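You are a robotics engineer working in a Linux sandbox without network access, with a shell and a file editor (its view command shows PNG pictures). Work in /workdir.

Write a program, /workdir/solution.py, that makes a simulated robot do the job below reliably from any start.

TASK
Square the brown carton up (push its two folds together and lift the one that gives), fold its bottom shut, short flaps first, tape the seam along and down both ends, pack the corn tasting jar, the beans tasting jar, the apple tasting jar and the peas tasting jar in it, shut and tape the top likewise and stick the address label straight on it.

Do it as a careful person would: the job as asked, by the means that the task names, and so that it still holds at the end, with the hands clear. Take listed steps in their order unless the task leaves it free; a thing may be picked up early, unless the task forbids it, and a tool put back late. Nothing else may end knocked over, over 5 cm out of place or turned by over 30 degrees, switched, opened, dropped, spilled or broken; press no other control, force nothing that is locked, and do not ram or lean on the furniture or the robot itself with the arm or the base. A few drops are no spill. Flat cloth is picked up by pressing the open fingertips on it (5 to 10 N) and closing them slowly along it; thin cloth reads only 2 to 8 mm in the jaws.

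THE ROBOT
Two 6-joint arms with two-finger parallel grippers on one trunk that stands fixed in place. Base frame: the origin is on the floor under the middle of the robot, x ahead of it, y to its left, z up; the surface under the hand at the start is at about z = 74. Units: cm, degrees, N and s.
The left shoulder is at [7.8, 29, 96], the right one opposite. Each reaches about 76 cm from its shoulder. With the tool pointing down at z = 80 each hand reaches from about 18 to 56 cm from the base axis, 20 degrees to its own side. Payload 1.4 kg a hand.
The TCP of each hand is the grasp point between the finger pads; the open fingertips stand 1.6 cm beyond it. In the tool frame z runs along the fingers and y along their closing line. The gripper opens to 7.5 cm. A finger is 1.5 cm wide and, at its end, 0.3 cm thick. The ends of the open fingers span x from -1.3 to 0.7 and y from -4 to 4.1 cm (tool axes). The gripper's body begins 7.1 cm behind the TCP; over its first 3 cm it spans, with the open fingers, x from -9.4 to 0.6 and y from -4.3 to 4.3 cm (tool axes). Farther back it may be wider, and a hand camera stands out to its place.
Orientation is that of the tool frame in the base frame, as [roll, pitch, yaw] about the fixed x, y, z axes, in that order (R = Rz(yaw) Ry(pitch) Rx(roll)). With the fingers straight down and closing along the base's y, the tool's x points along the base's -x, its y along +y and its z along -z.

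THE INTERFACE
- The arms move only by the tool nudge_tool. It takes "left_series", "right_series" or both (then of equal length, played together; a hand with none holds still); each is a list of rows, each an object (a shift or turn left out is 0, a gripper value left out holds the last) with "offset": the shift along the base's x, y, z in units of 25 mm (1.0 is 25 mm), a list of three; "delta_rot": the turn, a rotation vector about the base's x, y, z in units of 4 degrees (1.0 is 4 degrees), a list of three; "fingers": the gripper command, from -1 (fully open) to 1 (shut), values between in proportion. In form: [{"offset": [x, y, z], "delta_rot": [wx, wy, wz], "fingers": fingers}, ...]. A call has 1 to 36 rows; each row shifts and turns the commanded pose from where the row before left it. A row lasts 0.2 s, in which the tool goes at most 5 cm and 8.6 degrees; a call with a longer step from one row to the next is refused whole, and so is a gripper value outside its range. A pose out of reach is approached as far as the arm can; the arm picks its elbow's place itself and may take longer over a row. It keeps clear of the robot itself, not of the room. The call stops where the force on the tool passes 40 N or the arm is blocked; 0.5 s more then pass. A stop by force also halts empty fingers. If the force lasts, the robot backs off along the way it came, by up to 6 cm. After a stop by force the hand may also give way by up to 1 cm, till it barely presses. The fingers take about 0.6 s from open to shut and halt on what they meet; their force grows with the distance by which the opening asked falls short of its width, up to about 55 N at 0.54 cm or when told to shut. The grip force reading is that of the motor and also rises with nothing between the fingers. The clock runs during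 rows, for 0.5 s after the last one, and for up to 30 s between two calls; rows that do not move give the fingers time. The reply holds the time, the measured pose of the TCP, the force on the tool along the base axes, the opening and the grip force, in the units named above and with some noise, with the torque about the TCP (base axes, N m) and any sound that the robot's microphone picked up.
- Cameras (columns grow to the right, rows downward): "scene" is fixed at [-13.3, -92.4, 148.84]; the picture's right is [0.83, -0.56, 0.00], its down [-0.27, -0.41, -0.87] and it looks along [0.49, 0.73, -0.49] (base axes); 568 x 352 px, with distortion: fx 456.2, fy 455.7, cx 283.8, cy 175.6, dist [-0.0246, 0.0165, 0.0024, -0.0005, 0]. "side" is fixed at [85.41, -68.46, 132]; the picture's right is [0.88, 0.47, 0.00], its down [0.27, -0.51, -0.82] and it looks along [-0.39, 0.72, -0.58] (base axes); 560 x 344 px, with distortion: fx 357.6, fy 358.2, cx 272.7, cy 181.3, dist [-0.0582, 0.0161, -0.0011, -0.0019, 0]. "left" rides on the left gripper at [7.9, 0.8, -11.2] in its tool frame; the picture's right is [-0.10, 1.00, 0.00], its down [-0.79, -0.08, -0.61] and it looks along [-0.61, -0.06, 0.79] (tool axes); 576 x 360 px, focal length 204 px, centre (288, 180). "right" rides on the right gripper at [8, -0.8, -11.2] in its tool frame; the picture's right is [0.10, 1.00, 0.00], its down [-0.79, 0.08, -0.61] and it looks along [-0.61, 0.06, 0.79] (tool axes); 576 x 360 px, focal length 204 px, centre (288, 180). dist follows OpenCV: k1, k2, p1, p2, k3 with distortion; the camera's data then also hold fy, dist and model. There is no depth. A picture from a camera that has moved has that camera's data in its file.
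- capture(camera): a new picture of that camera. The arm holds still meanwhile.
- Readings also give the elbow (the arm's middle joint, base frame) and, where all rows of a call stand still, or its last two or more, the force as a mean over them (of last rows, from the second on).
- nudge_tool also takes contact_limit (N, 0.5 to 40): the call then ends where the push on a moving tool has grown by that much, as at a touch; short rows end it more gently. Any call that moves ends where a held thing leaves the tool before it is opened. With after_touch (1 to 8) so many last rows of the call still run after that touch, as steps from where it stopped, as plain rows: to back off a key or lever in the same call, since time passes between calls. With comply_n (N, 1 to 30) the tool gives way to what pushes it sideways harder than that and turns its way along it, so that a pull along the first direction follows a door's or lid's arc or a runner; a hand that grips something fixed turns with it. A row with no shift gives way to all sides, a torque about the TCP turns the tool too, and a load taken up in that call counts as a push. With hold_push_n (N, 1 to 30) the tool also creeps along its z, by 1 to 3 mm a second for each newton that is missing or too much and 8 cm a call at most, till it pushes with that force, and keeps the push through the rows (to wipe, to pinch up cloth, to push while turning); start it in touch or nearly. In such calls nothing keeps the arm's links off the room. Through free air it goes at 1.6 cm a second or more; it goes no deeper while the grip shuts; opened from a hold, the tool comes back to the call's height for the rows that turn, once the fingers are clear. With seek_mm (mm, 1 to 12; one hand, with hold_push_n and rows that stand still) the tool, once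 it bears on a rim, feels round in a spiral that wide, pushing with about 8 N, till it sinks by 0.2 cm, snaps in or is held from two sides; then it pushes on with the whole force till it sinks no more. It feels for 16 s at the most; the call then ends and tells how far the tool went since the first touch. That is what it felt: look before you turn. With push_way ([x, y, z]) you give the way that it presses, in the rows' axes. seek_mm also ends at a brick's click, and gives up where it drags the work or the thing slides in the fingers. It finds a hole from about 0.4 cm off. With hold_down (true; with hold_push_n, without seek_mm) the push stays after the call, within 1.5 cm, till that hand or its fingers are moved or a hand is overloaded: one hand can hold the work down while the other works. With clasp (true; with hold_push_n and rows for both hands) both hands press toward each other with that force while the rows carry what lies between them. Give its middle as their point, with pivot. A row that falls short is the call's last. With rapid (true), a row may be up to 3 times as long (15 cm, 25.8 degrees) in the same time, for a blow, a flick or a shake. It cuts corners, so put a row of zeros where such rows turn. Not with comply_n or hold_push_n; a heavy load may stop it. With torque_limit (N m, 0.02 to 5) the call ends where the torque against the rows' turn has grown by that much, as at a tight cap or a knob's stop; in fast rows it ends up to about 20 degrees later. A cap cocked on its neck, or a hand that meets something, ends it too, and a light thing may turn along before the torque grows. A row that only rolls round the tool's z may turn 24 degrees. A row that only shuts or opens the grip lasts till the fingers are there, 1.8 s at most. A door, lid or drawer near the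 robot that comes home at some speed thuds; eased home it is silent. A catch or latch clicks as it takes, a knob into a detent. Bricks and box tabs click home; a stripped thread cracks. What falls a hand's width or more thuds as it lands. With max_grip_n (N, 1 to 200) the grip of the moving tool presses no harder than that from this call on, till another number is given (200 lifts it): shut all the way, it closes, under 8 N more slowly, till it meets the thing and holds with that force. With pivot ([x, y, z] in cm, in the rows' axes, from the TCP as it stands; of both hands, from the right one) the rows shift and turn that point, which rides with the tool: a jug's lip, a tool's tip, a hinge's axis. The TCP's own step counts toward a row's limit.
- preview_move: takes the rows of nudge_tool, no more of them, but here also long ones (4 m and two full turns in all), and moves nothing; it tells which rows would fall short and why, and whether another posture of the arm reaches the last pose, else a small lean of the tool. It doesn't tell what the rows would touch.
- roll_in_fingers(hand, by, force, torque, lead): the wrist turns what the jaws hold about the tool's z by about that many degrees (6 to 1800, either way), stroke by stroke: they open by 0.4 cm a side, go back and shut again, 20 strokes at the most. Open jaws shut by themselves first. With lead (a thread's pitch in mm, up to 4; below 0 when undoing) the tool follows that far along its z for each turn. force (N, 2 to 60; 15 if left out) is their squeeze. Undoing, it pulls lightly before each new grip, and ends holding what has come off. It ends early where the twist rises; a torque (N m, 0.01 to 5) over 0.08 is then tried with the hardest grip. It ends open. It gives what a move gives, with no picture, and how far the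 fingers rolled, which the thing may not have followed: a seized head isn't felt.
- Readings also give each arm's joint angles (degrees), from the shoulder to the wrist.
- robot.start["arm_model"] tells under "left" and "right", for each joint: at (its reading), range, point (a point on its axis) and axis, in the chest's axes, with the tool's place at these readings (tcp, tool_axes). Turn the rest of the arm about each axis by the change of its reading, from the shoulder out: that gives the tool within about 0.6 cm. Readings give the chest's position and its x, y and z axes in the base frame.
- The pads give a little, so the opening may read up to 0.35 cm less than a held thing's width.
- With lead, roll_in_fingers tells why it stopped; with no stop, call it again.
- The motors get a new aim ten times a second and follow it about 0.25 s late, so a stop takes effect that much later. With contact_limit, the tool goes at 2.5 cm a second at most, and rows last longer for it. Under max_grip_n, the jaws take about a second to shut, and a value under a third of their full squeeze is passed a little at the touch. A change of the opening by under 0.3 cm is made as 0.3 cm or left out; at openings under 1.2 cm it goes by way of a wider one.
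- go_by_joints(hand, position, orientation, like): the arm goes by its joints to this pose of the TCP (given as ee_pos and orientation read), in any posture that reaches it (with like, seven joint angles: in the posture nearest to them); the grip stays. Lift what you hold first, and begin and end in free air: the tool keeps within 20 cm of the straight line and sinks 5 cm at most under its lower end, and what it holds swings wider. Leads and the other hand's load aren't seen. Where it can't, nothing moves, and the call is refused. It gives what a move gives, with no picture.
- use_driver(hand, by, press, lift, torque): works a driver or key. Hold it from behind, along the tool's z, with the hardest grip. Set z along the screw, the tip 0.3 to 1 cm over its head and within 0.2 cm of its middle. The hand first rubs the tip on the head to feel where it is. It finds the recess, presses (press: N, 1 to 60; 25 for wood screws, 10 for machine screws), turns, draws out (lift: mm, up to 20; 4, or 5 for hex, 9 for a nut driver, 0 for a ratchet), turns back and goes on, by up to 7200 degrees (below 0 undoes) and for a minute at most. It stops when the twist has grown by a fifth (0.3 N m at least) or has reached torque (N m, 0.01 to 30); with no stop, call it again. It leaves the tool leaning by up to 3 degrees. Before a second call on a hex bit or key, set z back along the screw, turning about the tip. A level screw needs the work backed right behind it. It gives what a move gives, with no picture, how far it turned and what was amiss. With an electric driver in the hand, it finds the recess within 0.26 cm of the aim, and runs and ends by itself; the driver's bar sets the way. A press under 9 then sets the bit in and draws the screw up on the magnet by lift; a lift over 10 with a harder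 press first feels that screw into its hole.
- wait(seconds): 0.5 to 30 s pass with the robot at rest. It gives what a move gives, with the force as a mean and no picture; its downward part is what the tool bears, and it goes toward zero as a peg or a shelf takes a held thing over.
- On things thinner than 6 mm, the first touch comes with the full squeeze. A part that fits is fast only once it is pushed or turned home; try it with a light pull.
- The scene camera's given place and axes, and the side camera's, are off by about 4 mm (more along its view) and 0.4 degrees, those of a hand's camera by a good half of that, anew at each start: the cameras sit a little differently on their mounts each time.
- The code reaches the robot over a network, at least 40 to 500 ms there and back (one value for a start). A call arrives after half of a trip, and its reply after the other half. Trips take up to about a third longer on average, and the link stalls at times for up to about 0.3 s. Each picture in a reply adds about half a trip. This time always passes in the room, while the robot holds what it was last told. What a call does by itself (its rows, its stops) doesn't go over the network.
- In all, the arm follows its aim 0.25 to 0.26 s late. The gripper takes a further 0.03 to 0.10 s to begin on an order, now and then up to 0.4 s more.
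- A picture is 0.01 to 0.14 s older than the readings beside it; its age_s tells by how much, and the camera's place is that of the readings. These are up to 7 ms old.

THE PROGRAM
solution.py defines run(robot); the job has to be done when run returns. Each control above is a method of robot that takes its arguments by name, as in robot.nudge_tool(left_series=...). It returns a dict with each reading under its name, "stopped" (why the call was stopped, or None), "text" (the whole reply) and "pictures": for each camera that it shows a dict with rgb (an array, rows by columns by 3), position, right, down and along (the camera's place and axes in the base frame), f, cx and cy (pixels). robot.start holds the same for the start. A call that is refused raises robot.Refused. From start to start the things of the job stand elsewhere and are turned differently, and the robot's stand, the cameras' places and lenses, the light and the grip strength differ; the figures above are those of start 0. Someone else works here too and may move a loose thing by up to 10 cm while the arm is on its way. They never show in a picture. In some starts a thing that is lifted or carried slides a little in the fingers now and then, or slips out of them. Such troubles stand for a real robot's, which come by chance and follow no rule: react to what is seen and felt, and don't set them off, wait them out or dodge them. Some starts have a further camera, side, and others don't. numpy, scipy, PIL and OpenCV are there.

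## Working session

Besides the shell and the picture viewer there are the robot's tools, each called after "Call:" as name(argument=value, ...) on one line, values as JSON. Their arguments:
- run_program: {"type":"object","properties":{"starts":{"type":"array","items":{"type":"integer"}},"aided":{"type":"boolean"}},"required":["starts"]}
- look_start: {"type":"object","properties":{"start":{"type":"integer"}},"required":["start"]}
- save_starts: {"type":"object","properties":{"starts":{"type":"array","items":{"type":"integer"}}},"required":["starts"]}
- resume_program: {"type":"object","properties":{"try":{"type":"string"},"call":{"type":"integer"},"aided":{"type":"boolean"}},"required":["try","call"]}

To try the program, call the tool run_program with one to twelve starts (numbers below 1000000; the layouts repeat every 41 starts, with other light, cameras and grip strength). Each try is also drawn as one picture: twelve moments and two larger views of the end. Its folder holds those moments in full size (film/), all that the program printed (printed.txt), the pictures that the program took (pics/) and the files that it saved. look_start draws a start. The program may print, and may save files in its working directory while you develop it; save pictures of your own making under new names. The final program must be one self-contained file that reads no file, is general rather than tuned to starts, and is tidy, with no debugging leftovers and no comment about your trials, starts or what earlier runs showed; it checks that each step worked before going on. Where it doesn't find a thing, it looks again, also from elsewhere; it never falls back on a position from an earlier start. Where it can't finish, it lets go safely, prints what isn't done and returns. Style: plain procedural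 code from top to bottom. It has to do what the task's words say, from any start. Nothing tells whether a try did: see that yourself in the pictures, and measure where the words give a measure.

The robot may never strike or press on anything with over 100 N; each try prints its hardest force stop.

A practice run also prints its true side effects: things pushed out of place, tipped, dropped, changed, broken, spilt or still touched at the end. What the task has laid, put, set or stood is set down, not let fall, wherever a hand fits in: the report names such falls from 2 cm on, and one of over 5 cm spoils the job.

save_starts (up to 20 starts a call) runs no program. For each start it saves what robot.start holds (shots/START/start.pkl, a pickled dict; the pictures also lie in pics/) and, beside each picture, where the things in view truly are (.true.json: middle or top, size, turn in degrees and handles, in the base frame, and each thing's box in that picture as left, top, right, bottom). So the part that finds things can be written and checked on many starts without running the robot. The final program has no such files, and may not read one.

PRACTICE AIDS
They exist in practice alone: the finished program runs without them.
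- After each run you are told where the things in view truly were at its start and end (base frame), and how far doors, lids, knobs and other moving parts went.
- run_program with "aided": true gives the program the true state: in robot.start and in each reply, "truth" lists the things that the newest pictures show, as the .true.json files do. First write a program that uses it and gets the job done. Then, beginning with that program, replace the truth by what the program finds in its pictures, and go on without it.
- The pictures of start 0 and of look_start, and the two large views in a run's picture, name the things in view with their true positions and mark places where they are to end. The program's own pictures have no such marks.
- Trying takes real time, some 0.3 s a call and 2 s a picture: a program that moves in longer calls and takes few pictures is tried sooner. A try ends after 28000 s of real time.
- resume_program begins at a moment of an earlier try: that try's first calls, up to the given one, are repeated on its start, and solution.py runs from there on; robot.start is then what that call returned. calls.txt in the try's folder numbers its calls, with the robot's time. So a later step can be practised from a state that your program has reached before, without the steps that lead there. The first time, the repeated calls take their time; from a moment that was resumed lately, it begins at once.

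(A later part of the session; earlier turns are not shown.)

Call:
run_program(starts=[101,116,118,119,125,127,129,130,134,161], aided=true)

```text
start 101: the program ran to its end; ended at 1337 s after 645 calls; force stops 0; side effects: none; picture: runs/135_start101/film.png
truly, at the start (base frame, cm): brown carton middle [38.2, -24.7, 74.2], turned -99.0 degrees; corn tasting jar middle [27.3, 8.1, 77.9], turned 7.0 degrees; brown carton inside top [34.2, -24.1, 81.1], turned -99.0 degrees; beans tasting jar middle [36.3, 9.2, 77.9], turned 7.0 degrees; apple tasting jar middle [26.3, 16.6, 77.9], turned 7.0 degrees; peas tasting jar middle [35.2, 17.8, 77.9], turned 7.0 degrees; address label middle [47.4, -0.9, 81.5], turned -83.0 degrees; brown carton left bottom flap middle [31.1, -20.7, 74.8], turned to 0.0 degrees (shut 90.0, open 0.0); brown carton left wall middle [38.6, -22.0, 74.8], turned to 2.0 degrees (shut 90.0, open 0.0); brown carton front bottom flap middle [30.3, -23.4, 74.2], turned to 0.0 degrees (shut 90.0, open 0.0); tasting jar board middle [31.3, 12.9, 74.4], turned 7.0 degrees; brown carton left top flap middle [46.1, -23.3, 74.8], turned to 0.0 degrees (shut 90.0, open 0.0); brown carton front top flap middle [46.1, -26.0, 74.2], turned to 0.0 degrees (shut 90.0, open 0.0); brown carton back bottom flap middle [28.0, -36.7, 75.0], turned to 0.0 degrees (shut 90.0, open 0.0); brown carton back wall middle [35.9, -38.0, 75.0], turned to 178.0 degrees (shut 90.0, open 0.0); brown carton right bottom flap middle [28.0, -39.5, 74.4], turned to -0.0 degrees (shut 90.0, open 0.0)
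truly, at the end (base frame, cm): brown carton middle [48.5, -26.4, 78.7], turned 178.0 degrees; address label middle [49.1, -16.4, 83.5], turned -93.0 degrees; brown carton right top flap middle [42.5, -19.2, 82.9], turned to 89.9 degrees (shut 90.0, open 0.0); brown carton front top flap middle [48.6, -22.9, 83.3], turned to 90.2 degrees (shut 90.0, open 0.0); brown carton back top flap middle [48.9, -16.0, 83.3], turned to 90.3 degrees (shut 90.0, open 0.0); brown carton right wall middle [39.1, -19.1, 78.7], turned to 89.8 degrees (shut 90.0, open 0.0); brown carton back wall middle [49.0, -12.5, 78.7], turned to 90.2 degrees (shut 90.0, open 0.0); label feeder middle [50.8, -0.5, 77.7], turned -83.0 degrees; tasting jar board middle [31.3, 12.9, 74.4], turned 7.0 degrees; black hose plug middle [54.4, 23.6, 75.6], turned 30.0 degrees; yellow hose plug middle [54.8, 27.3, 75.6], turned -19.0 degrees; carton leaflet middle [72.7, -32.4, 87.3], turned -100.0 degrees; black hose plug middle [54.0, 19.8, 75.6], turned -43.0 degrees; yellow hose plug middle [55.2, 31.1, 75.6], turned 7.0 degrees; black hose middle [64.6, 20.6, 75.3]; short hose board middle [66.0, 24.3, 74.4], turned -96.0 degrees
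truly, parts that move: brown carton left bottom flap turns from 90 (shut) to 0 (open) degrees: 0 at the start, 0 to 105.4 on the way, 89.7 at the end; brown carton left wall turns from 90 (shut) to 0 (open) degrees: 2 at the start, 2 to 135 on the way, 89.8 at the end; brown carton front bottom flap turns from 90 (shut) to 0 (open) degrees: 0 at the start, 0 to 90.4 on the way, 90 at the end; brown carton left top flap turns from 90 (shut) to 0 (open) degrees: 0 at the start, 0 to 104.2 on the way, 89.9 at the end; brown carton front top flap turns from 90 (shut) to 0 (open) degrees: 0 at the start, -3.5 to 90.4 on the way, 90.2 at the end; brown carton back bottom flap turns from 90 (shut) to 0 (open) degrees: 0 at the start, -22 to 90.4 on the way, 90 at the end; brown carton back wall turns from 90 (shut) to 0 (open) degrees: 178 at the start, 45 to 178 on the way, 90.2 at the end; brown carton right bottom flap turns from 90 (shut) to 0 (open) degrees: -0 at the start, -0 to 98.8 on the way, 89.6 at the end
done

start 116: the program ran to its end; ended at 1163 s after 608 calls; force stops 0; side effects: none; picture: runs/135_start116/film.png
truly, at the start (base frame, cm): brown carton middle [42.6, -27.8, 74.2], turned -17.0 degrees; corn tasting jar middle [38.7, 8.9, 77.9], turned -101.0 degrees; brown carton inside top [41.4, -31.6, 81.1], turned -17.0 degrees; beans tasting jar middle [36.9, 0.1, 77.9], turned -101.0 degrees; apple tasting jar middle [47.1, 7.2, 77.9], turned -101.0 degrees; peas tasting jar middle [45.3, -1.6, 77.9], turned -101.0 degrees; address label middle [58.6, 5.7, 81.5], turned -110.0 degrees; tasting jar board middle [42.0, 3.6, 74.4], turned -101.0 degrees; brown carton left top flap middle [42.2, -19.7, 74.8], turned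 to 0.0 degrees (shut 90.0, open 0.0); brown carton left wall middle [39.9, -27.0, 74.8], turned to 2.0 degrees (shut 90.0, open 0.0); brown carton front top flap middle [45.0, -20.2, 74.2], turned to 0.0 degrees (shut 90.0, open 0.0); brown carton left bottom flap middle [37.7, -34.3, 74.8], turned to 0.0 degrees (shut 90.0, open 0.0); brown carton front bottom flap middle [40.2, -35.5, 74.2], turned to 0.0 degrees (shut 90.0, open 0.0); label feeder middle [61.7, 4.5, 77.7], turned -110.0 degrees; brown carton back top flap middle [57.8, -24.2, 75.0], turned to 0.0 degrees (shut 90.0, open 0.0); black hose plug middle [63.4, 19.2, 75.6], turned -40.0 degrees
truly, at the end (base frame, cm): brown carton middle [49.1, -23.5, 78.7], turned -176.0 degrees; address label middle [48.8, -13.0, 83.5], turned -86.0 degrees; brown carton right top flap middle [42.4, -16.9, 82.9], turned to 89.9 degrees (shut 90.0, open 0.0); brown carton front top flap middle [48.8, -20.0, 83.3], turned to 90.3 degrees (shut 90.0, open 0.0); brown carton back top flap middle [48.4, -13.0, 83.3], turned to 90.3 degrees (shut 90.0, open 0.0); brown carton left top flap middle [54.9, -16.1, 82.9], turned to 89.9 degrees (shut 90.0, open 0.0); brown carton right wall middle [39.0, -17.1, 78.7], turned to 89.9 degrees (shut 90.0, open 0.0); brown carton back wall middle [48.2, -9.6, 78.7], turned to 90.1 degrees (shut 90.0, open 0.0); tasting jar board middle [42.0, 3.6, 74.4], turned -101.0 degrees; label feeder middle [61.7, 4.5, 77.7], turned -110.0 degrees; black hose plug middle [63.6, 23.0, 75.6], turned 32.0 degrees; yellow hose plug middle [63.9, 26.8, 75.6], turned -17.0 degrees; black hose plug middle [63.4, 19.2, 75.6], turned -40.0 degrees; yellow hose plug middle [64.1, 30.6, 75.6],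 turned 9.0 degrees; red tape gun middle [47.1, -54.9, 76.9], turned -18.0 degrees; carton leaflet middle [81.0, -36.0, 87.3], turned -80.0 degrees
truly, parts that move: brown carton left top flap turns from 90 (shut) to 0 (open) degrees: 0 at the start, 0 to 105.7 on the way, 89.9 at the end; brown carton left wall turns from 90 (shut) to 0 (open) degrees: 2 at the start, 2 to 135 on the way, 89.9 at the end; brown carton front top flap turns from 90 (shut) to 0 (open) degrees: 0 at the start, -3.5 to 90.4 on the way, 90.3 at the end; brown carton left bottom flap turns from 90 (shut) to 0 (open) degrees: 0 at the start, 0 to 104.7 on the way, 89.7 at the end; brown carton front bottom flap turns from 90 (shut) to 0 (open) degrees: 0 at the start, -0.3 to 90.4 on the way, 90 at the end; brown carton back top flap turns from 90 (shut) to 0 (open) degrees: 0 at the start, -1 to 90.4 on the way, 90.3 at the end; brown carton back bottom flap turns from 90 (shut) to 0 (open) degrees: 0 at the start, -21.9 to 90.4 on the way, 90 at the end; brown carton back wall turns from 90 (shut) to 0 (open) degrees: 178 at the start, 45 to 178 on the way, 90.1 at the end
done

start 118: the program ran to its end; ended at 135 s after 100 calls; force stops 3, the hardest at 46 N; side effects: none; picture: runs/135_start118/film.png
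truly, at the start (base frame, cm): brown carton middle [46.2, -9.0, 74.2], turned 15.0 degrees; corn tasting jar middle [37.4, 24.8, 77.9], turned 8.0 degrees; brown carton inside top [47.2, -12.8, 81.1], turned 15.0 degrees; beans tasting jar middle [46.4, 26.1, 77.9], turned 8.0 degrees; apple tasting jar middle [36.2, 33.3, 77.9], turned 8.0 degrees; peas tasting jar middle [45.1, 34.6, 77.9], turned 8.0 degrees; address label middle [58.7, 23.4, 81.5], turned -69.0 degrees; tasting jar board middle [41.3, 29.7, 74.4], turned 8.0 degrees; brown carton left top flap middle [41.6, -2.3, 74.8], turned to 0.0 degrees (shut 90.0, open 0.0); brown carton front top flap middle [44.2, -1.2, 74.2], turned to 0.0 degrees (shut 90.0, open 0.0); brown carton left wall middle [43.5, -9.7, 74.8], turned to 2.0 degrees (shut 90.0, open 0.0); brown carton left bottom flap middle [45.5, -17.0, 74.8], turned to 0.0 degrees (shut 90.0, open 0.0); brown carton front bottom flap middle [48.2, -16.7, 74.2], turned to 0.0 degrees (shut 90.0, open 0.0); label feeder middle [61.8, 24.6, 77.7], turned -69.0 degrees; brown carton back top flap middle [57.2, 2.2, 75.0], turned to 0.0 degrees (shut 90.0, open 0.0); black hose plug middle [59.1, 39.6, 75.6], turned -34.0 degrees
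truly, at the end (base frame, cm): brown carton middle [38.4, -7.3, 74.2], turned -49.0 degrees; corn tasting jar middle [37.4, 24.8, 77.9], turned 8.0 degrees; brown carton inside top [35.4, -9.9, 81.1], turned -49.0 degrees; beans tasting jar middle [46.4, 26.1, 77.9], turned 8.0 degrees; apple tasting jar middle [36.2, 33.3, 77.9], turned 8.0 degrees; peas tasting jar middle [45.1, 34.6, 77.9], turned 8.0 degrees; address label middle [58.7, 23.4, 81.5], turned -69.0 degrees; brown carton right wall middle [49.0, -19.6, 74.4], turned to 2.0 degrees (shut 90.0, open 0.0); brown carton left wall middle [36.6, -5.2, 74.8], turned to 2.0 degrees (shut 90.0, open 0.0); brown carton back wall middle [47.2, -17.5, 75.0], turned to 178.0 degrees (shut 90.0, open 0.0); brown carton right bottom flap middle [43.3, -24.6, 74.4], turned to -0.0 degrees (shut 90.0, open 0.0); brown carton right top flap middle [54.8, -14.6, 74.4], turned to 0.1 degrees (shut 90.0, open 0.0); brown carton left top flap middle [42.3, -0.2, 74.8], turned to 0.0 degrees (shut 90.0, open 0.0); brown carton back bottom flap middle [41.2, -22.7, 75.0], turned to 0.5 degrees (shut 90.0, open 0.0); brown carton left bottom flap middle [30.8, -10.2, 74.8], turned to 0.0 degrees (shut 90.0, open 0.0); brown carton back top flap middle [53.3, -12.2, 75.0], turned to 0.0 degrees (shut 90.0, open 0.0)
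truly, parts that move: brown carton left top flap turns from 90 (shut) to 0 (open) degrees: 0 at the start, 0 to 0 on the way, 0 at the end; brown carton front top flap turns from 90 (shut) to 0 (open) degrees: 0 at the start, 0 to 0.1 on the way, 0.1 at the end; brown carton left wall turns from 90 (shut) to 0 (open) degrees: 2 at the start, 2 to 2 on the way, 2 at the end; brown carton left bottom flap turns from 90 (shut) to 0 (open) degrees: 0 at the start, 0 to 0 on the way, 0 at the end; brown carton front bottom flap turns from 90 (shut) to 0 (open) degrees: 0 at the start, 0 to 0 on the way, 0 at the end; brown carton back top flap turns from 90 (shut) to 0 (open) degrees: 0 at the start, 0 to 0 on the way, 0 at the end; brown carton back wall turns from 90 (shut) to 0 (open) degrees: 178 at the start, 178 to 178 on the way, 178 at the end; brown carton back bottom flap turns from 90 (shut) to 0 (open) degrees: 0 at the start, 0 to 0.6 on the way, 0.5 at the end
FAILED squared n95 RuntimeError('a move was cut short') square_up:1310 raise_walls:1264 hands_at:1255

start 119: the program ran to its end; ended at 1259 s after 691 calls; force stops 0; side effects: none; picture: runs/135_start119/film.png
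truly, at the start (base frame, cm): brown carton middle [50.7, -20.1, 74.2], turned -106.0 degrees; corn tasting jar middle [49.9, -1.9, 77.9], turned 85.0 degrees; brown carton inside top [46.9, -19.0, 81.1], turned -106.0 degrees; beans tasting jar middle [50.7, 7.1, 77.9], turned 85.0 degrees; apple tasting jar middle [41.4, -1.1, 77.9], turned 85.0 degrees; peas tasting jar middle [42.2, 7.8, 77.9], turned 85.0 degrees; address label middle [62.8, 5.0, 81.5], turned -99.0 degrees; brown carton front bottom flap middle [43.0, -17.9, 74.2], turned to 0.0 degrees (shut 90.0, open 0.0); brown carton left bottom flap middle [44.2, -15.4, 74.8], turned to 0.0 degrees (shut 90.0, open 0.0); brown carton back bottom flap middle [39.3, -30.9, 75.0], turned to 0.0 degrees (shut 90.0, open 0.0); brown carton right bottom flap middle [38.9, -33.6, 74.4], turned to -0.0 degrees (shut 90.0, open 0.0); brown carton left wall middle [51.5, -17.5, 74.8], turned to 2.0 degrees (shut 90.0, open 0.0); brown carton back wall middle [47.0, -33.1, 75.0], turned to 178.0 degrees (shut 90.0, open 0.0); tasting jar board middle [46.1, 3.0, 74.4], turned 85.0 degrees; brown carton right wall middle [46.2, -35.8, 74.4], turned to 2.0 degrees (shut 90.0, open 0.0); brown carton left top flap middle [58.8, -19.6, 74.8], turned to 0.0 degrees (shut 90.0, open 0.0)
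truly, at the end (base frame, cm): brown carton middle [49.6, -23.6, 78.7], turned -177.0 degrees; address label middle [49.5, -12.9, 83.5], turned -87.0 degrees; brown carton right top flap middle [43.0, -17.0, 82.9], turned to 89.9 degrees (shut 90.0, open 0.0); brown carton front top flap middle [49.4, -20.1, 83.3], turned to 90.3 degrees (shut 90.0, open 0.0); brown carton back top flap middle [49.0, -13.2, 83.3], turned to 90.3 degrees (shut 90.0, open 0.0); brown carton right wall middle [39.5, -17.1, 78.7], turned to 89.8 degrees (shut 90.0, open 0.0); brown carton back wall middle [48.8, -9.7, 78.7], turned to 90.2 degrees (shut 90.0, open 0.0); brown carton left wall middle [58.9, -16.1, 78.7], turned to 89.8 degrees (shut 90.0, open 0.0); tasting jar board middle [46.0, 3.0, 74.4], turned 85.0 degrees; label feeder middle [66.1, 4.4, 77.7], turned -99.0 degrees; carton leaflet middle [82.4, -32.4, 87.3], turned -82.0 degrees; black hose plug middle [67.5, 22.9, 75.6], turned 31.0 degrees; yellow hose plug middle [67.9, 26.7, 75.6], turned -18.0 degrees; black hose plug middle [67.2, 19.1, 75.6], turned -42.0 degrees; yellow hose plug middle [68.2, 30.5, 75.6], turned 8.0 degrees; red tape gun middle [49.8, -55.6, 76.9], turned -20.0 degrees
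truly, parts that move: brown carton front bottom flap turns from 90 (shut) to 0 (open) degrees: 0 at the start, -1.1 to 90.4 on the way, 90 at the end; brown carton left bottom flap turns from 90 (shut) to 0 (open) degrees: 0 at the start, 0 to 111.4 on the way, 89.7 at the end; brown carton back bottom flap turns from 90 (shut) to 0 (open) degrees: 0 at the start, -22.1 to 90.4 on the way, 90 at the end; brown carton right bottom flap turns from 90 (shut) to 0 (open) degrees: -0 at the start, -0 to 100.4 on the way, 89.6 at the end; brown carton left wall turns from 90 (shut) to 0 (open) degrees: 2 at the start, 2 to 135 on the way, 89.8 at the end; brown carton back wall turns from 90 (shut) to 0 (open) degrees: 178 at the start, 45 to 178 on the way, 90.2 at the end; brown carton right wall turns from 90 (shut) to 0 (open) degrees: 2 at the start, 2 to 135 on the way, 89.8 at the end; brown carton left top flap turns from 90 (shut) to 0 (open) degrees: 0 at the start, 0 to 105.1 on the way, 89.9 at the end
done

start 125: the program ran to its end; ended at 683 s after 397 calls; force stops 0; side effects: none; picture: runs/135_start125/film.png
truly, at the start (base frame, cm): brown carton middle [46.3, -5.1, 74.2], turned -93.0 degrees; corn tasting jar middle [45.8, 28.7, 77.9], turned -170.0 degrees; brown carton inside top [42.3, -4.9, 81.1], turned -93.0 degrees; beans tasting jar middle [36.9, 27.2, 77.9], turned -170.0 degrees; apple tasting jar middle [47.3, 20.3, 77.9], turned -170.0 degrees; peas tasting jar middle [38.4, 18.7, 77.9], turned -170.0 degrees; address label middle [57.9, 15.4, 81.5], turned -86.0 degrees; brown carton left bottom flap middle [38.8, -1.9, 74.8], turned to 0.0 degrees (shut 90.0, open 0.0); brown carton front bottom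 flap middle [38.3, -4.7, 74.2], turned to 0.0 degrees (shut 90.0, open 0.0); tasting jar board middle [42.1, 23.7, 74.4], turned -170.0 degrees; brown carton back bottom flap middle [37.6, -18.1, 75.0], turned to 0.0 degrees (shut 90.0, open 0.0); brown carton right bottom flap middle [37.8, -20.9, 74.4], turned to -0.0 degrees (shut 90.0, open 0.0); brown carton left wall middle [46.5, -2.3, 74.8], turned to 2.0 degrees (shut 90.0, open 0.0); brown carton back wall middle [45.6, -18.6, 75.0], turned to 178.0 degrees (shut 90.0, open 0.0); brown carton right wall middle [45.4, -21.4, 74.4], turned to 2.0 degrees (shut 90.0, open 0.0); brown carton left top flap middle [54.1, -2.8, 74.8], turned to 0.0 degrees (shut 90.0, open 0.0)
truly, at the end (base frame, cm): brown carton middle [45.5, -23.9, 78.7], turned -175.0 degrees; corn tasting jar middle [48.3, -13.6, 77.8], turned -34.0 degrees; brown carton inside top [44.9, -17.0, 74.8], turned -175.0 degrees; beans tasting jar middle [36.9, 27.2, 77.9], turned -170.0 degrees; apple tasting jar middle [48.9, 26.3, 77.4], turned -149.0 degrees; peas tasting jar middle [38.4, 18.7, 77.9], turned -170.0 degrees; address label middle [57.9, 15.4, 81.5], turned -86.0 degrees; brown carton front top flap middle [45.5, -23.9, 86.7], turned to 0.0 degrees (shut 90.0, open 0.0); brown carton right top flap middle [35.2, -17.8, 86.4], turned to -1.5 degrees (shut 90.0, open 0.0); tasting jar board middle [42.1, 23.8, 74.4], turned -170.0 degrees; brown carton right wall middle [35.2, -17.8, 78.7], turned to 89.8 degrees (shut 90.0, open 0.0); red tape gun middle [48.2, -47.3, 76.9], turned 6.0 degrees; black hose plug middle [59.1, 33.5, 75.6], turned 39.0 degrees; black hose plug middle [59.2, 29.7, 75.6], turned -34.0 degrees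; yellow hose plug middle [58.9, 37.3, 75.6], turned -11.0 degrees; brown carton front bottom flap middle [45.2, -20.4, 74.2], turned to 90.2 degrees (shut 90.0, open 0.0)
truly, parts that move: brown carton left bottom flap turns from 90 (shut) to 0 (open) degrees: 0 at the start, 0 to 104.7 on the way, 89.9 at the end; brown carton front bottom flap turns from 90 (shut) to 0 (open) degrees: 0 at the start, 0 to 90.4 on the way, 90.2 at the end; brown carton back bottom flap turns from 90 (shut) to 0 (open) degrees: 0 at the start, -9.3 to 90.4 on the way, 90.2 at the end; brown carton right bottom flap turns from 90 (shut) to 0 (open) degrees: -0 at the start, -0 to 98 on the way, 89.9 at the end; brown carton left wall turns from 90 (shut) to 0 (open) degrees: 2 at the start, 2 to 135 on the way, 89.8 at the end; brown carton back wall turns from 90 (shut) to 0 (open) degrees: 178 at the start, 45 to 178 on the way, 90.2 at the end; brown carton right wall turns from 90 (shut) to 0 (open) degrees: 2 at the start, 2 to 135 on the way, 89.8 at the end; brown carton left top flap turns from 90 (shut) to 0 (open) degrees: 0 at the start, 0 to 0 on the way, 0 at the end
FAILED beans n392 RuntimeError('the jar is lost from sight') pack_jar:2143 relay_jar:2107 take_jar:2062 approach:1012 <lambda>:2062 look_again:1004

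start 127: the program ran to its end; ended at 1387 s after 787 calls; force stops 0; side effects: none; picture: runs/135_start127/film.png
truly, at the start (base frame, cm): brown carton middle [49.3, -8.5, 74.2], turned -89.0 degrees; corn tasting jar middle [35.6, 26.6, 77.9], turned 13.0 degrees; brown carton inside top [45.4, -8.5, 81.1], turned -89.0 degrees; beans tasting jar middle [44.4, 28.6, 77.9], turned 13.0 degrees; apple tasting jar middle [33.7, 34.9, 77.9], turned 13.0 degrees; peas tasting jar middle [42.4, 37.0, 77.9], turned 13.0 degrees; address label middle [55.8, 15.9, 81.5], turned -82.0 degrees; tasting jar board middle [39.0, 31.8, 74.4], turned 13.0 degrees; brown carton left bottom flap middle [41.7, -5.8, 74.8], turned to 0.0 degrees (shut 90.0, open 0.0); brown carton front bottom flap middle [41.3, -8.6, 74.2], turned to 0.0 degrees (shut 90.0, open 0.0); brown carton left wall middle [49.3, -5.7, 74.8], turned to 2.0 degrees (shut 90.0, open 0.0); brown carton back bottom flap middle [41.6, -22.1, 75.0], turned to 0.0 degrees (shut 90.0, open 0.0); brown carton right bottom flap middle [42.0, -24.8, 74.4], turned to -0.0 degrees (shut 90.0, open 0.0); black hose plug middle [56.7, 35.8, 75.6], turned -35.0 degrees; black hose plug middle [56.6, 39.6, 75.6], turned 37.0 degrees; brown carton left top flap middle [56.9, -5.6, 74.8], turned to 0.0 degrees (shut 90.0, open 0.0)
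truly, at the end (base frame, cm): brown carton middle [46.7, -15.3, 78.7], turned -167.0 degrees; address label middle [44.2, -5.0, 83.5], turned -72.0 degrees; brown carton right top flap middle [39.0, -10.0, 82.9], turned to 90.0 degrees (shut 90.0, open 0.0); brown carton front top flap middle [45.9, -11.9, 83.3], turned to 90.2 degrees (shut 90.0, open 0.0); brown carton back top flap middle [44.3, -5.1, 83.3], turned to 90.3 degrees (shut 90.0, open 0.0); brown carton left top flap middle [51.1, -7.1, 82.9], turned to 90.0 degrees (shut 90.0, open 0.0); brown carton right wall middle [35.6, -10.7, 78.7], turned to 89.8 degrees (shut 90.0, open 0.0); brown carton back wall middle [43.5, -1.8, 78.7], turned to 90.2 degrees (shut 90.0, open 0.0); brown carton left wall middle [54.5, -6.3, 78.7], turned to 89.8 degrees (shut 90.0, open 0.0); tasting jar board middle [39.0, 31.8, 74.4], turned 13.0 degrees; black hose plug middle [56.7, 35.8, 75.6], turned -35.0 degrees; label feeder middle [59.1, 16.3, 77.7], turned -82.0 degrees; black hose plug middle [56.6, 39.6, 75.6], turned 37.0 degrees; yellow hose plug middle [56.5, 43.4, 75.6], turned -12.0 degrees; red tape gun middle [45.2, -43.2, 76.9], turned 15.0 degrees; yellow hose plug middle [56.4, 47.2, 75.6], turned 15.0 degrees
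truly, parts that move: brown carton left bottom flap turns from 90 (shut) to 0 (open) degrees: 0 at the start, 0 to 110.8 on the way, 89.6 at the end; brown carton front bottom flap turns from 90 (shut) to 0 (open) degrees: 0 at the start, 0 to 90.4 on the way, 90 at the end; brown carton left wall turns from 90 (shut) to 0 (open) degrees: 2 at the start, 2 to 135 on the way, 89.8 at the end; brown carton back bottom flap turns from 90 (shut) to 0 (open) degrees: 0 at the start, -9.3 to 90.4 on the way, 90 at the end; brown carton right bottom flap turns from 90 (shut) to 0 (open) degrees: -0 at the start, -0 to 102.2 on the way, 89.7 at the end; brown carton left top flap turns from 90 (shut) to 0 (open) degrees: 0 at the start, 0 to 105.6 on the way, 90 at the end; brown carton right wall turns from 90 (shut) to 0 (open) degrees: 2 at the start, 2 to 135 on the way, 89.8 at the end; brown carton back wall turns from 90 (shut) to 0 (open) degrees: 178 at the start, 45 to 178 on the way, 90.2 at the end
done

start 129: the program ran to its end; ended at 265 s after 195 calls; force stops 0; side effects: none; picture: runs/135_start129/film.png
truly, at the start (base frame, cm): brown carton middle [36.0, -3.4, 74.2], turned -128.0 degrees; corn tasting jar middle [27.8, 14.2, 77.9], turned 11.0 degrees; brown carton inside top [32.8, -1.0, 81.1], turned -128.0 degrees; beans tasting jar middle [36.7, 15.9, 77.9], turned 11.0 degrees; apple tasting jar middle [26.2, 22.7, 77.9], turned 11.0 degrees; peas tasting jar middle [35.0, 24.4, 77.9], turned 11.0 degrees; address label middle [46.5, 16.1, 81.5], turned -91.0 degrees; brown carton back bottom flap middle [21.4, -9.2, 75.0], turned to 0.0 degrees (shut 90.0, open 0.0); brown carton front bottom flap middle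 [29.6, 1.5, 74.2], turned to 0.0 degrees (shut 90.0, open 0.0); brown carton left bottom flap middle [31.6, 3.4, 74.8], turned to 0.0 degrees (shut 90.0, open 0.0); brown carton back wall middle [27.7, -14.1, 75.0], turned to 178.0 degrees (shut 90.0, open 0.0); brown carton left wall middle [37.6, -1.2, 74.8], turned to 2.0 degrees (shut 90.0, open 0.0); brown carton back top flap middle [34.1, -19.0, 75.0], turned to 0.0 degrees (shut 90.0, open 0.0); brown carton front top flap middle [42.3, -8.3, 74.2], turned to 0.0 degrees (shut 90.0, open 0.0); brown carton left top flap middle [43.7, -5.9, 74.8], turned to 0.0 degrees (shut 90.0, open 0.0); tasting jar board middle [31.4, 19.3, 74.4], turned 11.0 degrees
truly, at the end (base frame, cm): brown carton middle [36.4, -11.4, 74.2], turned -125.0 degrees; corn tasting jar middle [27.8, 14.2, 77.9], turned 11.0 degrees; brown carton inside top [33.1, -9.2, 81.1], turned -125.0 degrees; beans tasting jar middle [36.7, 15.9, 77.9], turned 11.0 degrees; apple tasting jar middle [26.2, 22.7, 77.9], turned 11.0 degrees; peas tasting jar middle [35.0, 24.4, 77.9], turned 11.0 degrees; address label middle [46.5, 16.1, 81.5], turned -91.0 degrees; brown carton right wall middle [27.1, -24.8, 74.4], turned to 2.2 degrees (shut 90.0, open 0.0); brown carton back wall middle [28.7, -22.5, 75.1], turned to 177.8 degrees (shut 90.0, open 0.0); brown carton left wall middle [37.9, -9.2, 74.8], turned to 2.2 degrees (shut 90.0, open 0.0); brown carton right top flap middle [33.4, -29.1, 74.4], turned to 0.2 degrees (shut 90.0, open 0.0); brown carton right bottom flap middle [20.9, -20.5, 74.4], turned to 0.0 degrees (shut 90.0, open 0.0); brown carton back top flap middle [35.3, -27.1, 75.1], turned to 0.0 degrees (shut 90.0, open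 0.0); brown carton left top flap middle [44.2, -13.5, 74.8], turned to 0.0 degrees (shut 90.0, open 0.0); brown carton left bottom flap middle [31.7, -4.8, 74.8], turned to 0.0 degrees (shut 90.0, open 0.0); brown carton back bottom flap middle [22.1, -18.0, 75.1], turned to 0.4 degrees (shut 90.0, open 0.0)
truly, parts that move: brown carton back bottom flap turns from 90 (shut) to 0 (open) degrees: 0 at the start, 0 to 0.9 on the way, 0.4 at the end; brown carton front bottom flap turns from 90 (shut) to 0 (open) degrees: 0 at the start, 0 to 0.3 on the way, 0.3 at the end; brown carton left bottom flap turns from 90 (shut) to 0 (open) degrees: 0 at the start, 0 to 0 on the way, 0 at the end; brown carton back wall turns from 90 (shut) to 0 (open) degrees: 178 at the start, 171.6 to 178 on the way, 177.8 at the end; brown carton left wall turns from 90 (shut) to 0 (open) degrees: 2 at the start, 2 to 8.4 on the way, 2.2 at the end; brown carton back top flap turns from 90 (shut) to 0 (open) degrees: 0 at the start, 0 to 0 on the way, 0 at the end; brown carton front top flap turns from 90 (shut) to 0 (open) degrees: 0 at the start, 0 to 0.1 on the way, 0.1 at the end; brown carton left top flap turns from 90 (shut) to 0 (open) degrees: 0 at the start, 0 to 0 on the way, 0 at the end
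FAILED squared n190 RuntimeError('the carton does not open') square_up:1315

start 130: the program ran to its end; ended at 1116 s after 642 calls; force stops 0; side effects: none; picture: runs/135_start130/film.png
truly, at the start (base frame, cm): brown carton middle [40.6, -8.0, 74.2], turned -77.0 degrees; corn tasting jar middle [35.4, 22.2, 77.9], turned -91.0 degrees; brown carton inside top [36.7, -8.9, 81.1], turned -77.0 degrees; beans tasting jar middle [35.2, 13.2, 77.9], turned -91.0 degrees; apple tasting jar middle [44.0, 22.0, 77.9], turned -91.0 degrees; peas tasting jar middle [43.8, 13.0, 77.9], turned -91.0 degrees; address label middle [56.2, 12.6, 81.5], turned -79.0 degrees; brown carton left bottom flap middle [32.5, -7.0, 74.8], turned to 0.0 degrees (shut 90.0, open 0.0); brown carton front bottom flap middle [32.8, -9.8, 74.2], turned to 0.0 degrees (shut 90.0, open 0.0); tasting jar board middle [39.6, 17.6, 74.4], turned -91.0 degrees; brown carton left wall middle [40.0, -5.3, 74.8], turned to 2.0 degrees (shut 90.0, open 0.0); brown carton back bottom flap middle [35.8, -22.9, 75.0], turned to 0.0 degrees (shut 90.0, open 0.0); brown carton left top flap middle [47.4, -3.6, 74.8], turned to 0.0 degrees (shut 90.0, open 0.0); brown carton right bottom flap middle [36.8, -25.5, 74.4], turned to -0.0 degrees (shut 90.0, open 0.0); brown carton back wall middle [43.6, -21.2, 75.0], turned to 178.0 degrees (shut 90.0, open 0.0); brown carton front top flap middle [48.4, -6.2, 74.2], turned to 0.0 degrees (shut 90.0, open 0.0)
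truly, at the end (base frame, cm): brown carton middle [46.1, -14.8, 78.7], turned -165.0 degrees; address label middle [43.8, -4.7, 83.5], turned -75.0 degrees; brown carton right top flap middle [38.4, -9.7, 82.9], turned to 89.9 degrees (shut 90.0, open 0.0); brown carton front top flap middle [45.3, -11.5, 83.3], turned to 90.3 degrees (shut 90.0, open 0.0); brown carton back top flap middle [43.5, -4.8, 83.3], turned to 90.3 degrees (shut 90.0, open 0.0); brown carton left top flap middle [50.4, -6.6, 82.9], turned to 89.9 degrees (shut 90.0, open 0.0); brown carton right wall middle [35.0, -10.6, 78.7], turned to 89.8 degrees (shut 90.0, open 0.0); brown carton back wall middle [42.7, -1.4, 78.7], turned to 90.2 degrees (shut 90.0, open 0.0); brown carton left wall middle [53.8, -5.7, 78.7], turned to 89.8 degrees (shut 90.0, open 0.0); tasting jar board middle [39.6, 17.6, 74.4], turned -91.0 degrees; label feeder middle [59.5, 13.2, 77.7], turned -79.0 degrees; black hose plug middle [62.7, 32.8, 75.6], turned -42.0 degrees; black hose plug middle [63.0, 36.6, 75.6], turned 31.0 degrees; yellow hose plug middle [63.4, 40.3, 75.6], turned -18.0 degrees; red tape gun middle [40.9, -46.5, 76.9], turned -17.0 degrees; yellow hose plug middle [63.7, 44.1, 75.6], turned 8.0 degrees
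truly, parts that move: brown carton left bottom flap turns from 90 (shut) to 0 (open) degrees: 0 at the start, 0 to 103.5 on the way, 89.7 at the end; brown carton front bottom flap turns from 90 (shut) to 0 (open) degrees: 0 at the start, 0 to 90.4 on the way, 90 at the end; brown carton left wall turns from 90 (shut) to 0 (open) degrees: 2 at the start, 2 to 135 on the way, 89.8 at the end; brown carton back bottom flap turns from 90 (shut) to 0 (open) degrees: 0 at the start, -21.2 to 90.4 on the way, 90 at the end; brown carton left top flap turns from 90 (shut) to 0 (open) degrees: 0 at the start, 0 to 103 on the way, 89.9 at the end; brown carton right bottom flap turns from 90 (shut) to 0 (open) degrees: -0 at the start, -0 to 97.7 on the way, 89.7 at the end; brown carton back wall turns from 90 (shut) to 0 (open) degrees: 178 at the start, 45 to 178 on the way, 90.2 at the end; brown carton front top flap turns from 90 (shut) to 0 (open) degrees: 0 at the start, -20 to 90.4 on the way, 90.3 at the end
done

start 134: the program ran to its end; ended at 1173 s after 673 calls; force stops 0; side effects: none; picture: runs/135_start134/film.png
truly, at the start (base frame, cm): brown carton middle [34.2, -13.0, 74.2], turned -53.0 degrees; corn tasting jar middle [28.2, 25.5, 77.9], turned -95.0 degrees; brown carton inside top [31.0, -15.4, 81.1], turned -53.0 degrees; beans tasting jar middle [27.4, 16.5, 77.9], turned -95.0 degrees; apple tasting jar middle [36.7, 24.8, 77.9], turned -95.0 degrees; peas tasting jar middle [36.0, 15.8, 77.9], turned -95.0 degrees; address label middle [51.1, 8.4, 81.5], turned -113.0 degrees; tasting jar board middle [32.1, 20.7, 74.4], turned -95.0 degrees; brown carton left wall middle [32.5, -10.8, 74.8], turned to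 2.0 degrees (shut 90.0, open 0.0); brown carton left bottom flap middle [26.4, -15.4, 74.8], turned to 0.0 degrees (shut 90.0, open 0.0); brown carton front bottom flap middle [27.8, -17.8, 74.2], turned to 0.0 degrees (shut 90.0, open 0.0); brown carton left top flap middle [38.6, -6.2, 74.8], turned to 0.0 degrees (shut 90.0, open 0.0); black hose plug middle [52.7, 24.6, 75.6], turned -38.0 degrees; brown carton front top flap middle [40.6, -8.2, 74.2], turned to 0.0 degrees (shut 90.0, open 0.0); black hose plug middle [52.8, 28.4, 75.6], turned 35.0 degrees; yellow hose plug middle [52.9, 32.2, 75.6], turned -14.0 degrees
truly, at the end (base frame, cm): brown carton middle [48.6, -17.5, 78.7], turned -167.0 degrees; address label middle [46.6, -7.5, 83.5], turned -76.0 degrees; brown carton right top flap middle [40.9, -12.2, 82.9], turned to 90.0 degrees (shut 90.0, open 0.0); brown carton front top flap middle [47.8, -14.2, 83.3], turned to 90.2 degrees (shut 90.0, open 0.0); brown carton back top flap middle [46.2, -7.4, 83.3], turned to 90.3 degrees (shut 90.0, open 0.0); brown carton left top flap middle [53.1, -9.4, 82.9], turned to 90.0 degrees (shut 90.0, open 0.0); brown carton right wall middle [37.6, -13.0, 78.7], turned to 89.8 degrees (shut 90.0, open 0.0); brown carton back wall middle [45.4, -4.1, 78.7], turned to 90.2 degrees (shut 90.0, open 0.0); brown carton left wall middle [56.4, -8.6, 78.7], turned to 89.8 degrees (shut 90.0, open 0.0); tasting jar board middle [32.1, 20.7, 74.4], turned -95.0 degrees; label feeder middle [54.1, 7.1, 77.7], turned -113.0 degrees; black hose plug middle [52.8, 28.4, 75.6], turned 35.0 degrees; black hose plug middle [52.7, 24.6, 75.6], turned -38.0 degrees; yellow hose plug middle [52.9, 32.2, 75.6], turned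 -14.0 degrees; yellow hose plug middle [52.9, 36.0, 75.6], turned 12.0 degrees; carton leaflet middle [76.9, -16.4, 87.3], turned -102.0 degrees
truly, parts that move: brown carton left wall turns from 90 (shut) to 0 (open) degrees: 2 at the start, 2 to 135 on the way, 89.8 at the end; brown carton left bottom flap turns from 90 (shut) to 0 (open) degrees: 0 at the start, 0 to 107.6 on the way, 89.7 at the end; brown carton front bottom flap turns from 90 (shut) to 0 (open) degrees: 0 at the start, 0 to 90.4 on the way, 90 at the end; brown carton left top flap turns from 90 (shut) to 0 (open) degrees: 0 at the start, 0 to 105.7 on the way, 90 at the end; brown carton front top flap turns from 90 (shut) to 0 (open) degrees: 0 at the start, -16.3 to 90.4 on the way, 90.2 at the end; brown carton back bottom flap turns from 90 (shut) to 0 (open) degrees: 0 at the start, -21.6 to 90.4 on the way, 90 at the end; brown carton right bottom flap turns from 90 (shut) to 0 (open) degrees: -0 at the start, -0 to 99 on the way, 89.6 at the end; brown carton back wall turns from 90 (shut) to 0 (open) degrees: 178 at the start, 45 to 178 on the way, 90.2 at the end
done

start 161: the program ran to its end; ended at 1041 s after 588 calls; force stops 0; side effects: none; picture: runs/135_start161/film.png
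truly, at the start (base frame, cm): brown carton middle [45.5, -13.3, 74.2], turned -81.0 degrees; corn tasting jar middle [41.6, 5.6, 77.9], turned 108.0 degrees; brown carton inside top [41.5, -13.9, 81.1], turned -81.0 degrees; beans tasting jar middle [38.9, 14.1, 77.9], turned 108.0 degrees; apple tasting jar middle [33.4, 2.9, 77.9], turned 108.0 degrees; peas tasting jar middle [30.7, 11.5, 77.9], turned 108.0 degrees; address label middle [54.0, 13.7, 81.5], turned -83.0 degrees; brown carton left bottom flap middle [37.5, -11.8, 74.8], turned to 0.0 degrees (shut 90.0, open 0.0); brown carton front bottom flap middle [37.5, -14.6, 74.2], turned to 0.0 degrees (shut 90.0, open 0.0); brown carton left wall middle [45.0, -10.6, 74.8], turned to 2.0 degrees (shut 90.0, open 0.0); tasting jar board middle [36.2, 8.5, 74.4], turned 108.0 degrees; brown carton back bottom flap middle [39.7, -27.9, 75.0], turned to 0.0 degrees (shut 90.0, open 0.0); brown carton left top flap middle [52.5, -9.4, 74.8], turned to 0.0 degrees (shut 90.0, open 0.0); brown carton front top flap middle [53.4, -12.0, 74.2], turned to 0.0 degrees (shut 90.0, open 0.0); brown carton back wall middle [47.6, -26.6, 75.0], turned to 178.0 degrees (shut 90.0, open 0.0); brown carton right bottom flap middle [40.5, -30.5, 74.4], turned to -0.0 degrees (shut 90.0, open 0.0)
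truly, at the end (base frame, cm): brown carton middle [47.2, -15.8, 78.7], turned -167.0 degrees; address label middle [45.0, -5.6, 83.5], turned -76.0 degrees; brown carton right top flap middle [39.6, -10.4, 82.9], turned to 89.9 degrees (shut 90.0, open 0.0); brown carton front top flap middle [46.5, -12.4, 83.3], turned to 90.2 degrees (shut 90.0, open 0.0); brown carton back top flap middle [44.9, -5.6, 83.3], turned to 90.3 degrees (shut 90.0, open 0.0); brown carton left top flap middle [51.8, -7.6, 82.9], turned to 89.9 degrees (shut 90.0, open 0.0); brown carton right wall middle [36.2, -11.2, 78.7], turned to 89.8 degrees (shut 90.0, open 0.0); brown carton back wall middle [44.1, -2.3, 78.7], turned to 90.2 degrees (shut 90.0, open 0.0); brown carton left wall middle [55.1, -6.8, 78.7], turned to 89.8 degrees (shut 90.0, open 0.0); tasting jar board middle [36.2, 8.5, 74.4], turned 108.0 degrees; black hose plug middle [55.5, 30.0, 75.6], turned -33.0 degrees; black hose plug middle [55.3, 33.8, 75.6], turned 40.0 degrees; yellow hose plug middle [55.0, 37.6, 75.6], turned -9.0 degrees; label feeder middle [57.3, 14.1, 77.7], turned -83.0 degrees; yellow hose plug middle [54.8, 41.4, 75.6], turned 17.0 degrees; black hose middle [65.8, 32.6, 75.3]
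truly, parts that move: brown carton left bottom flap turns from 90 (shut) to 0 (open) degrees: 0 at the start, 0 to 103.2 on the way, 89.7 at the end; brown carton front bottom flap turns from 90 (shut) to 0 (open) degrees: 0 at the start, 0 to 90.4 on the way, 90 at the end; brown carton left wall turns from 90 (shut) to 0 (open) degrees: 2 at the start, 2 to 135 on the way, 89.8 at the end; brown carton back bottom flap turns from 90 (shut) to 0 (open) degrees: 0 at the start, -8.4 to 90.4 on the way, 90 at the end; brown carton left top flap turns from 90 (shut) to 0 (open) degrees: 0 at the start, 0 to 103.3 on the way, 89.9 at the end; brown carton front top flap turns from 90 (shut) to 0 (open) degrees: 0 at the start, -3.8 to 90.4 on the way, 90.2 at the end; brown carton back wall turns from 90 (shut) to 0 (open) degrees: 178 at the start, 45 to 178 on the way, 90.2 at the end; brown carton right bottom flap turns from 90 (shut) to 0 (open) degrees: -0 at the start, -0 to 99.8 on the way, 89.7 at the end
done
```

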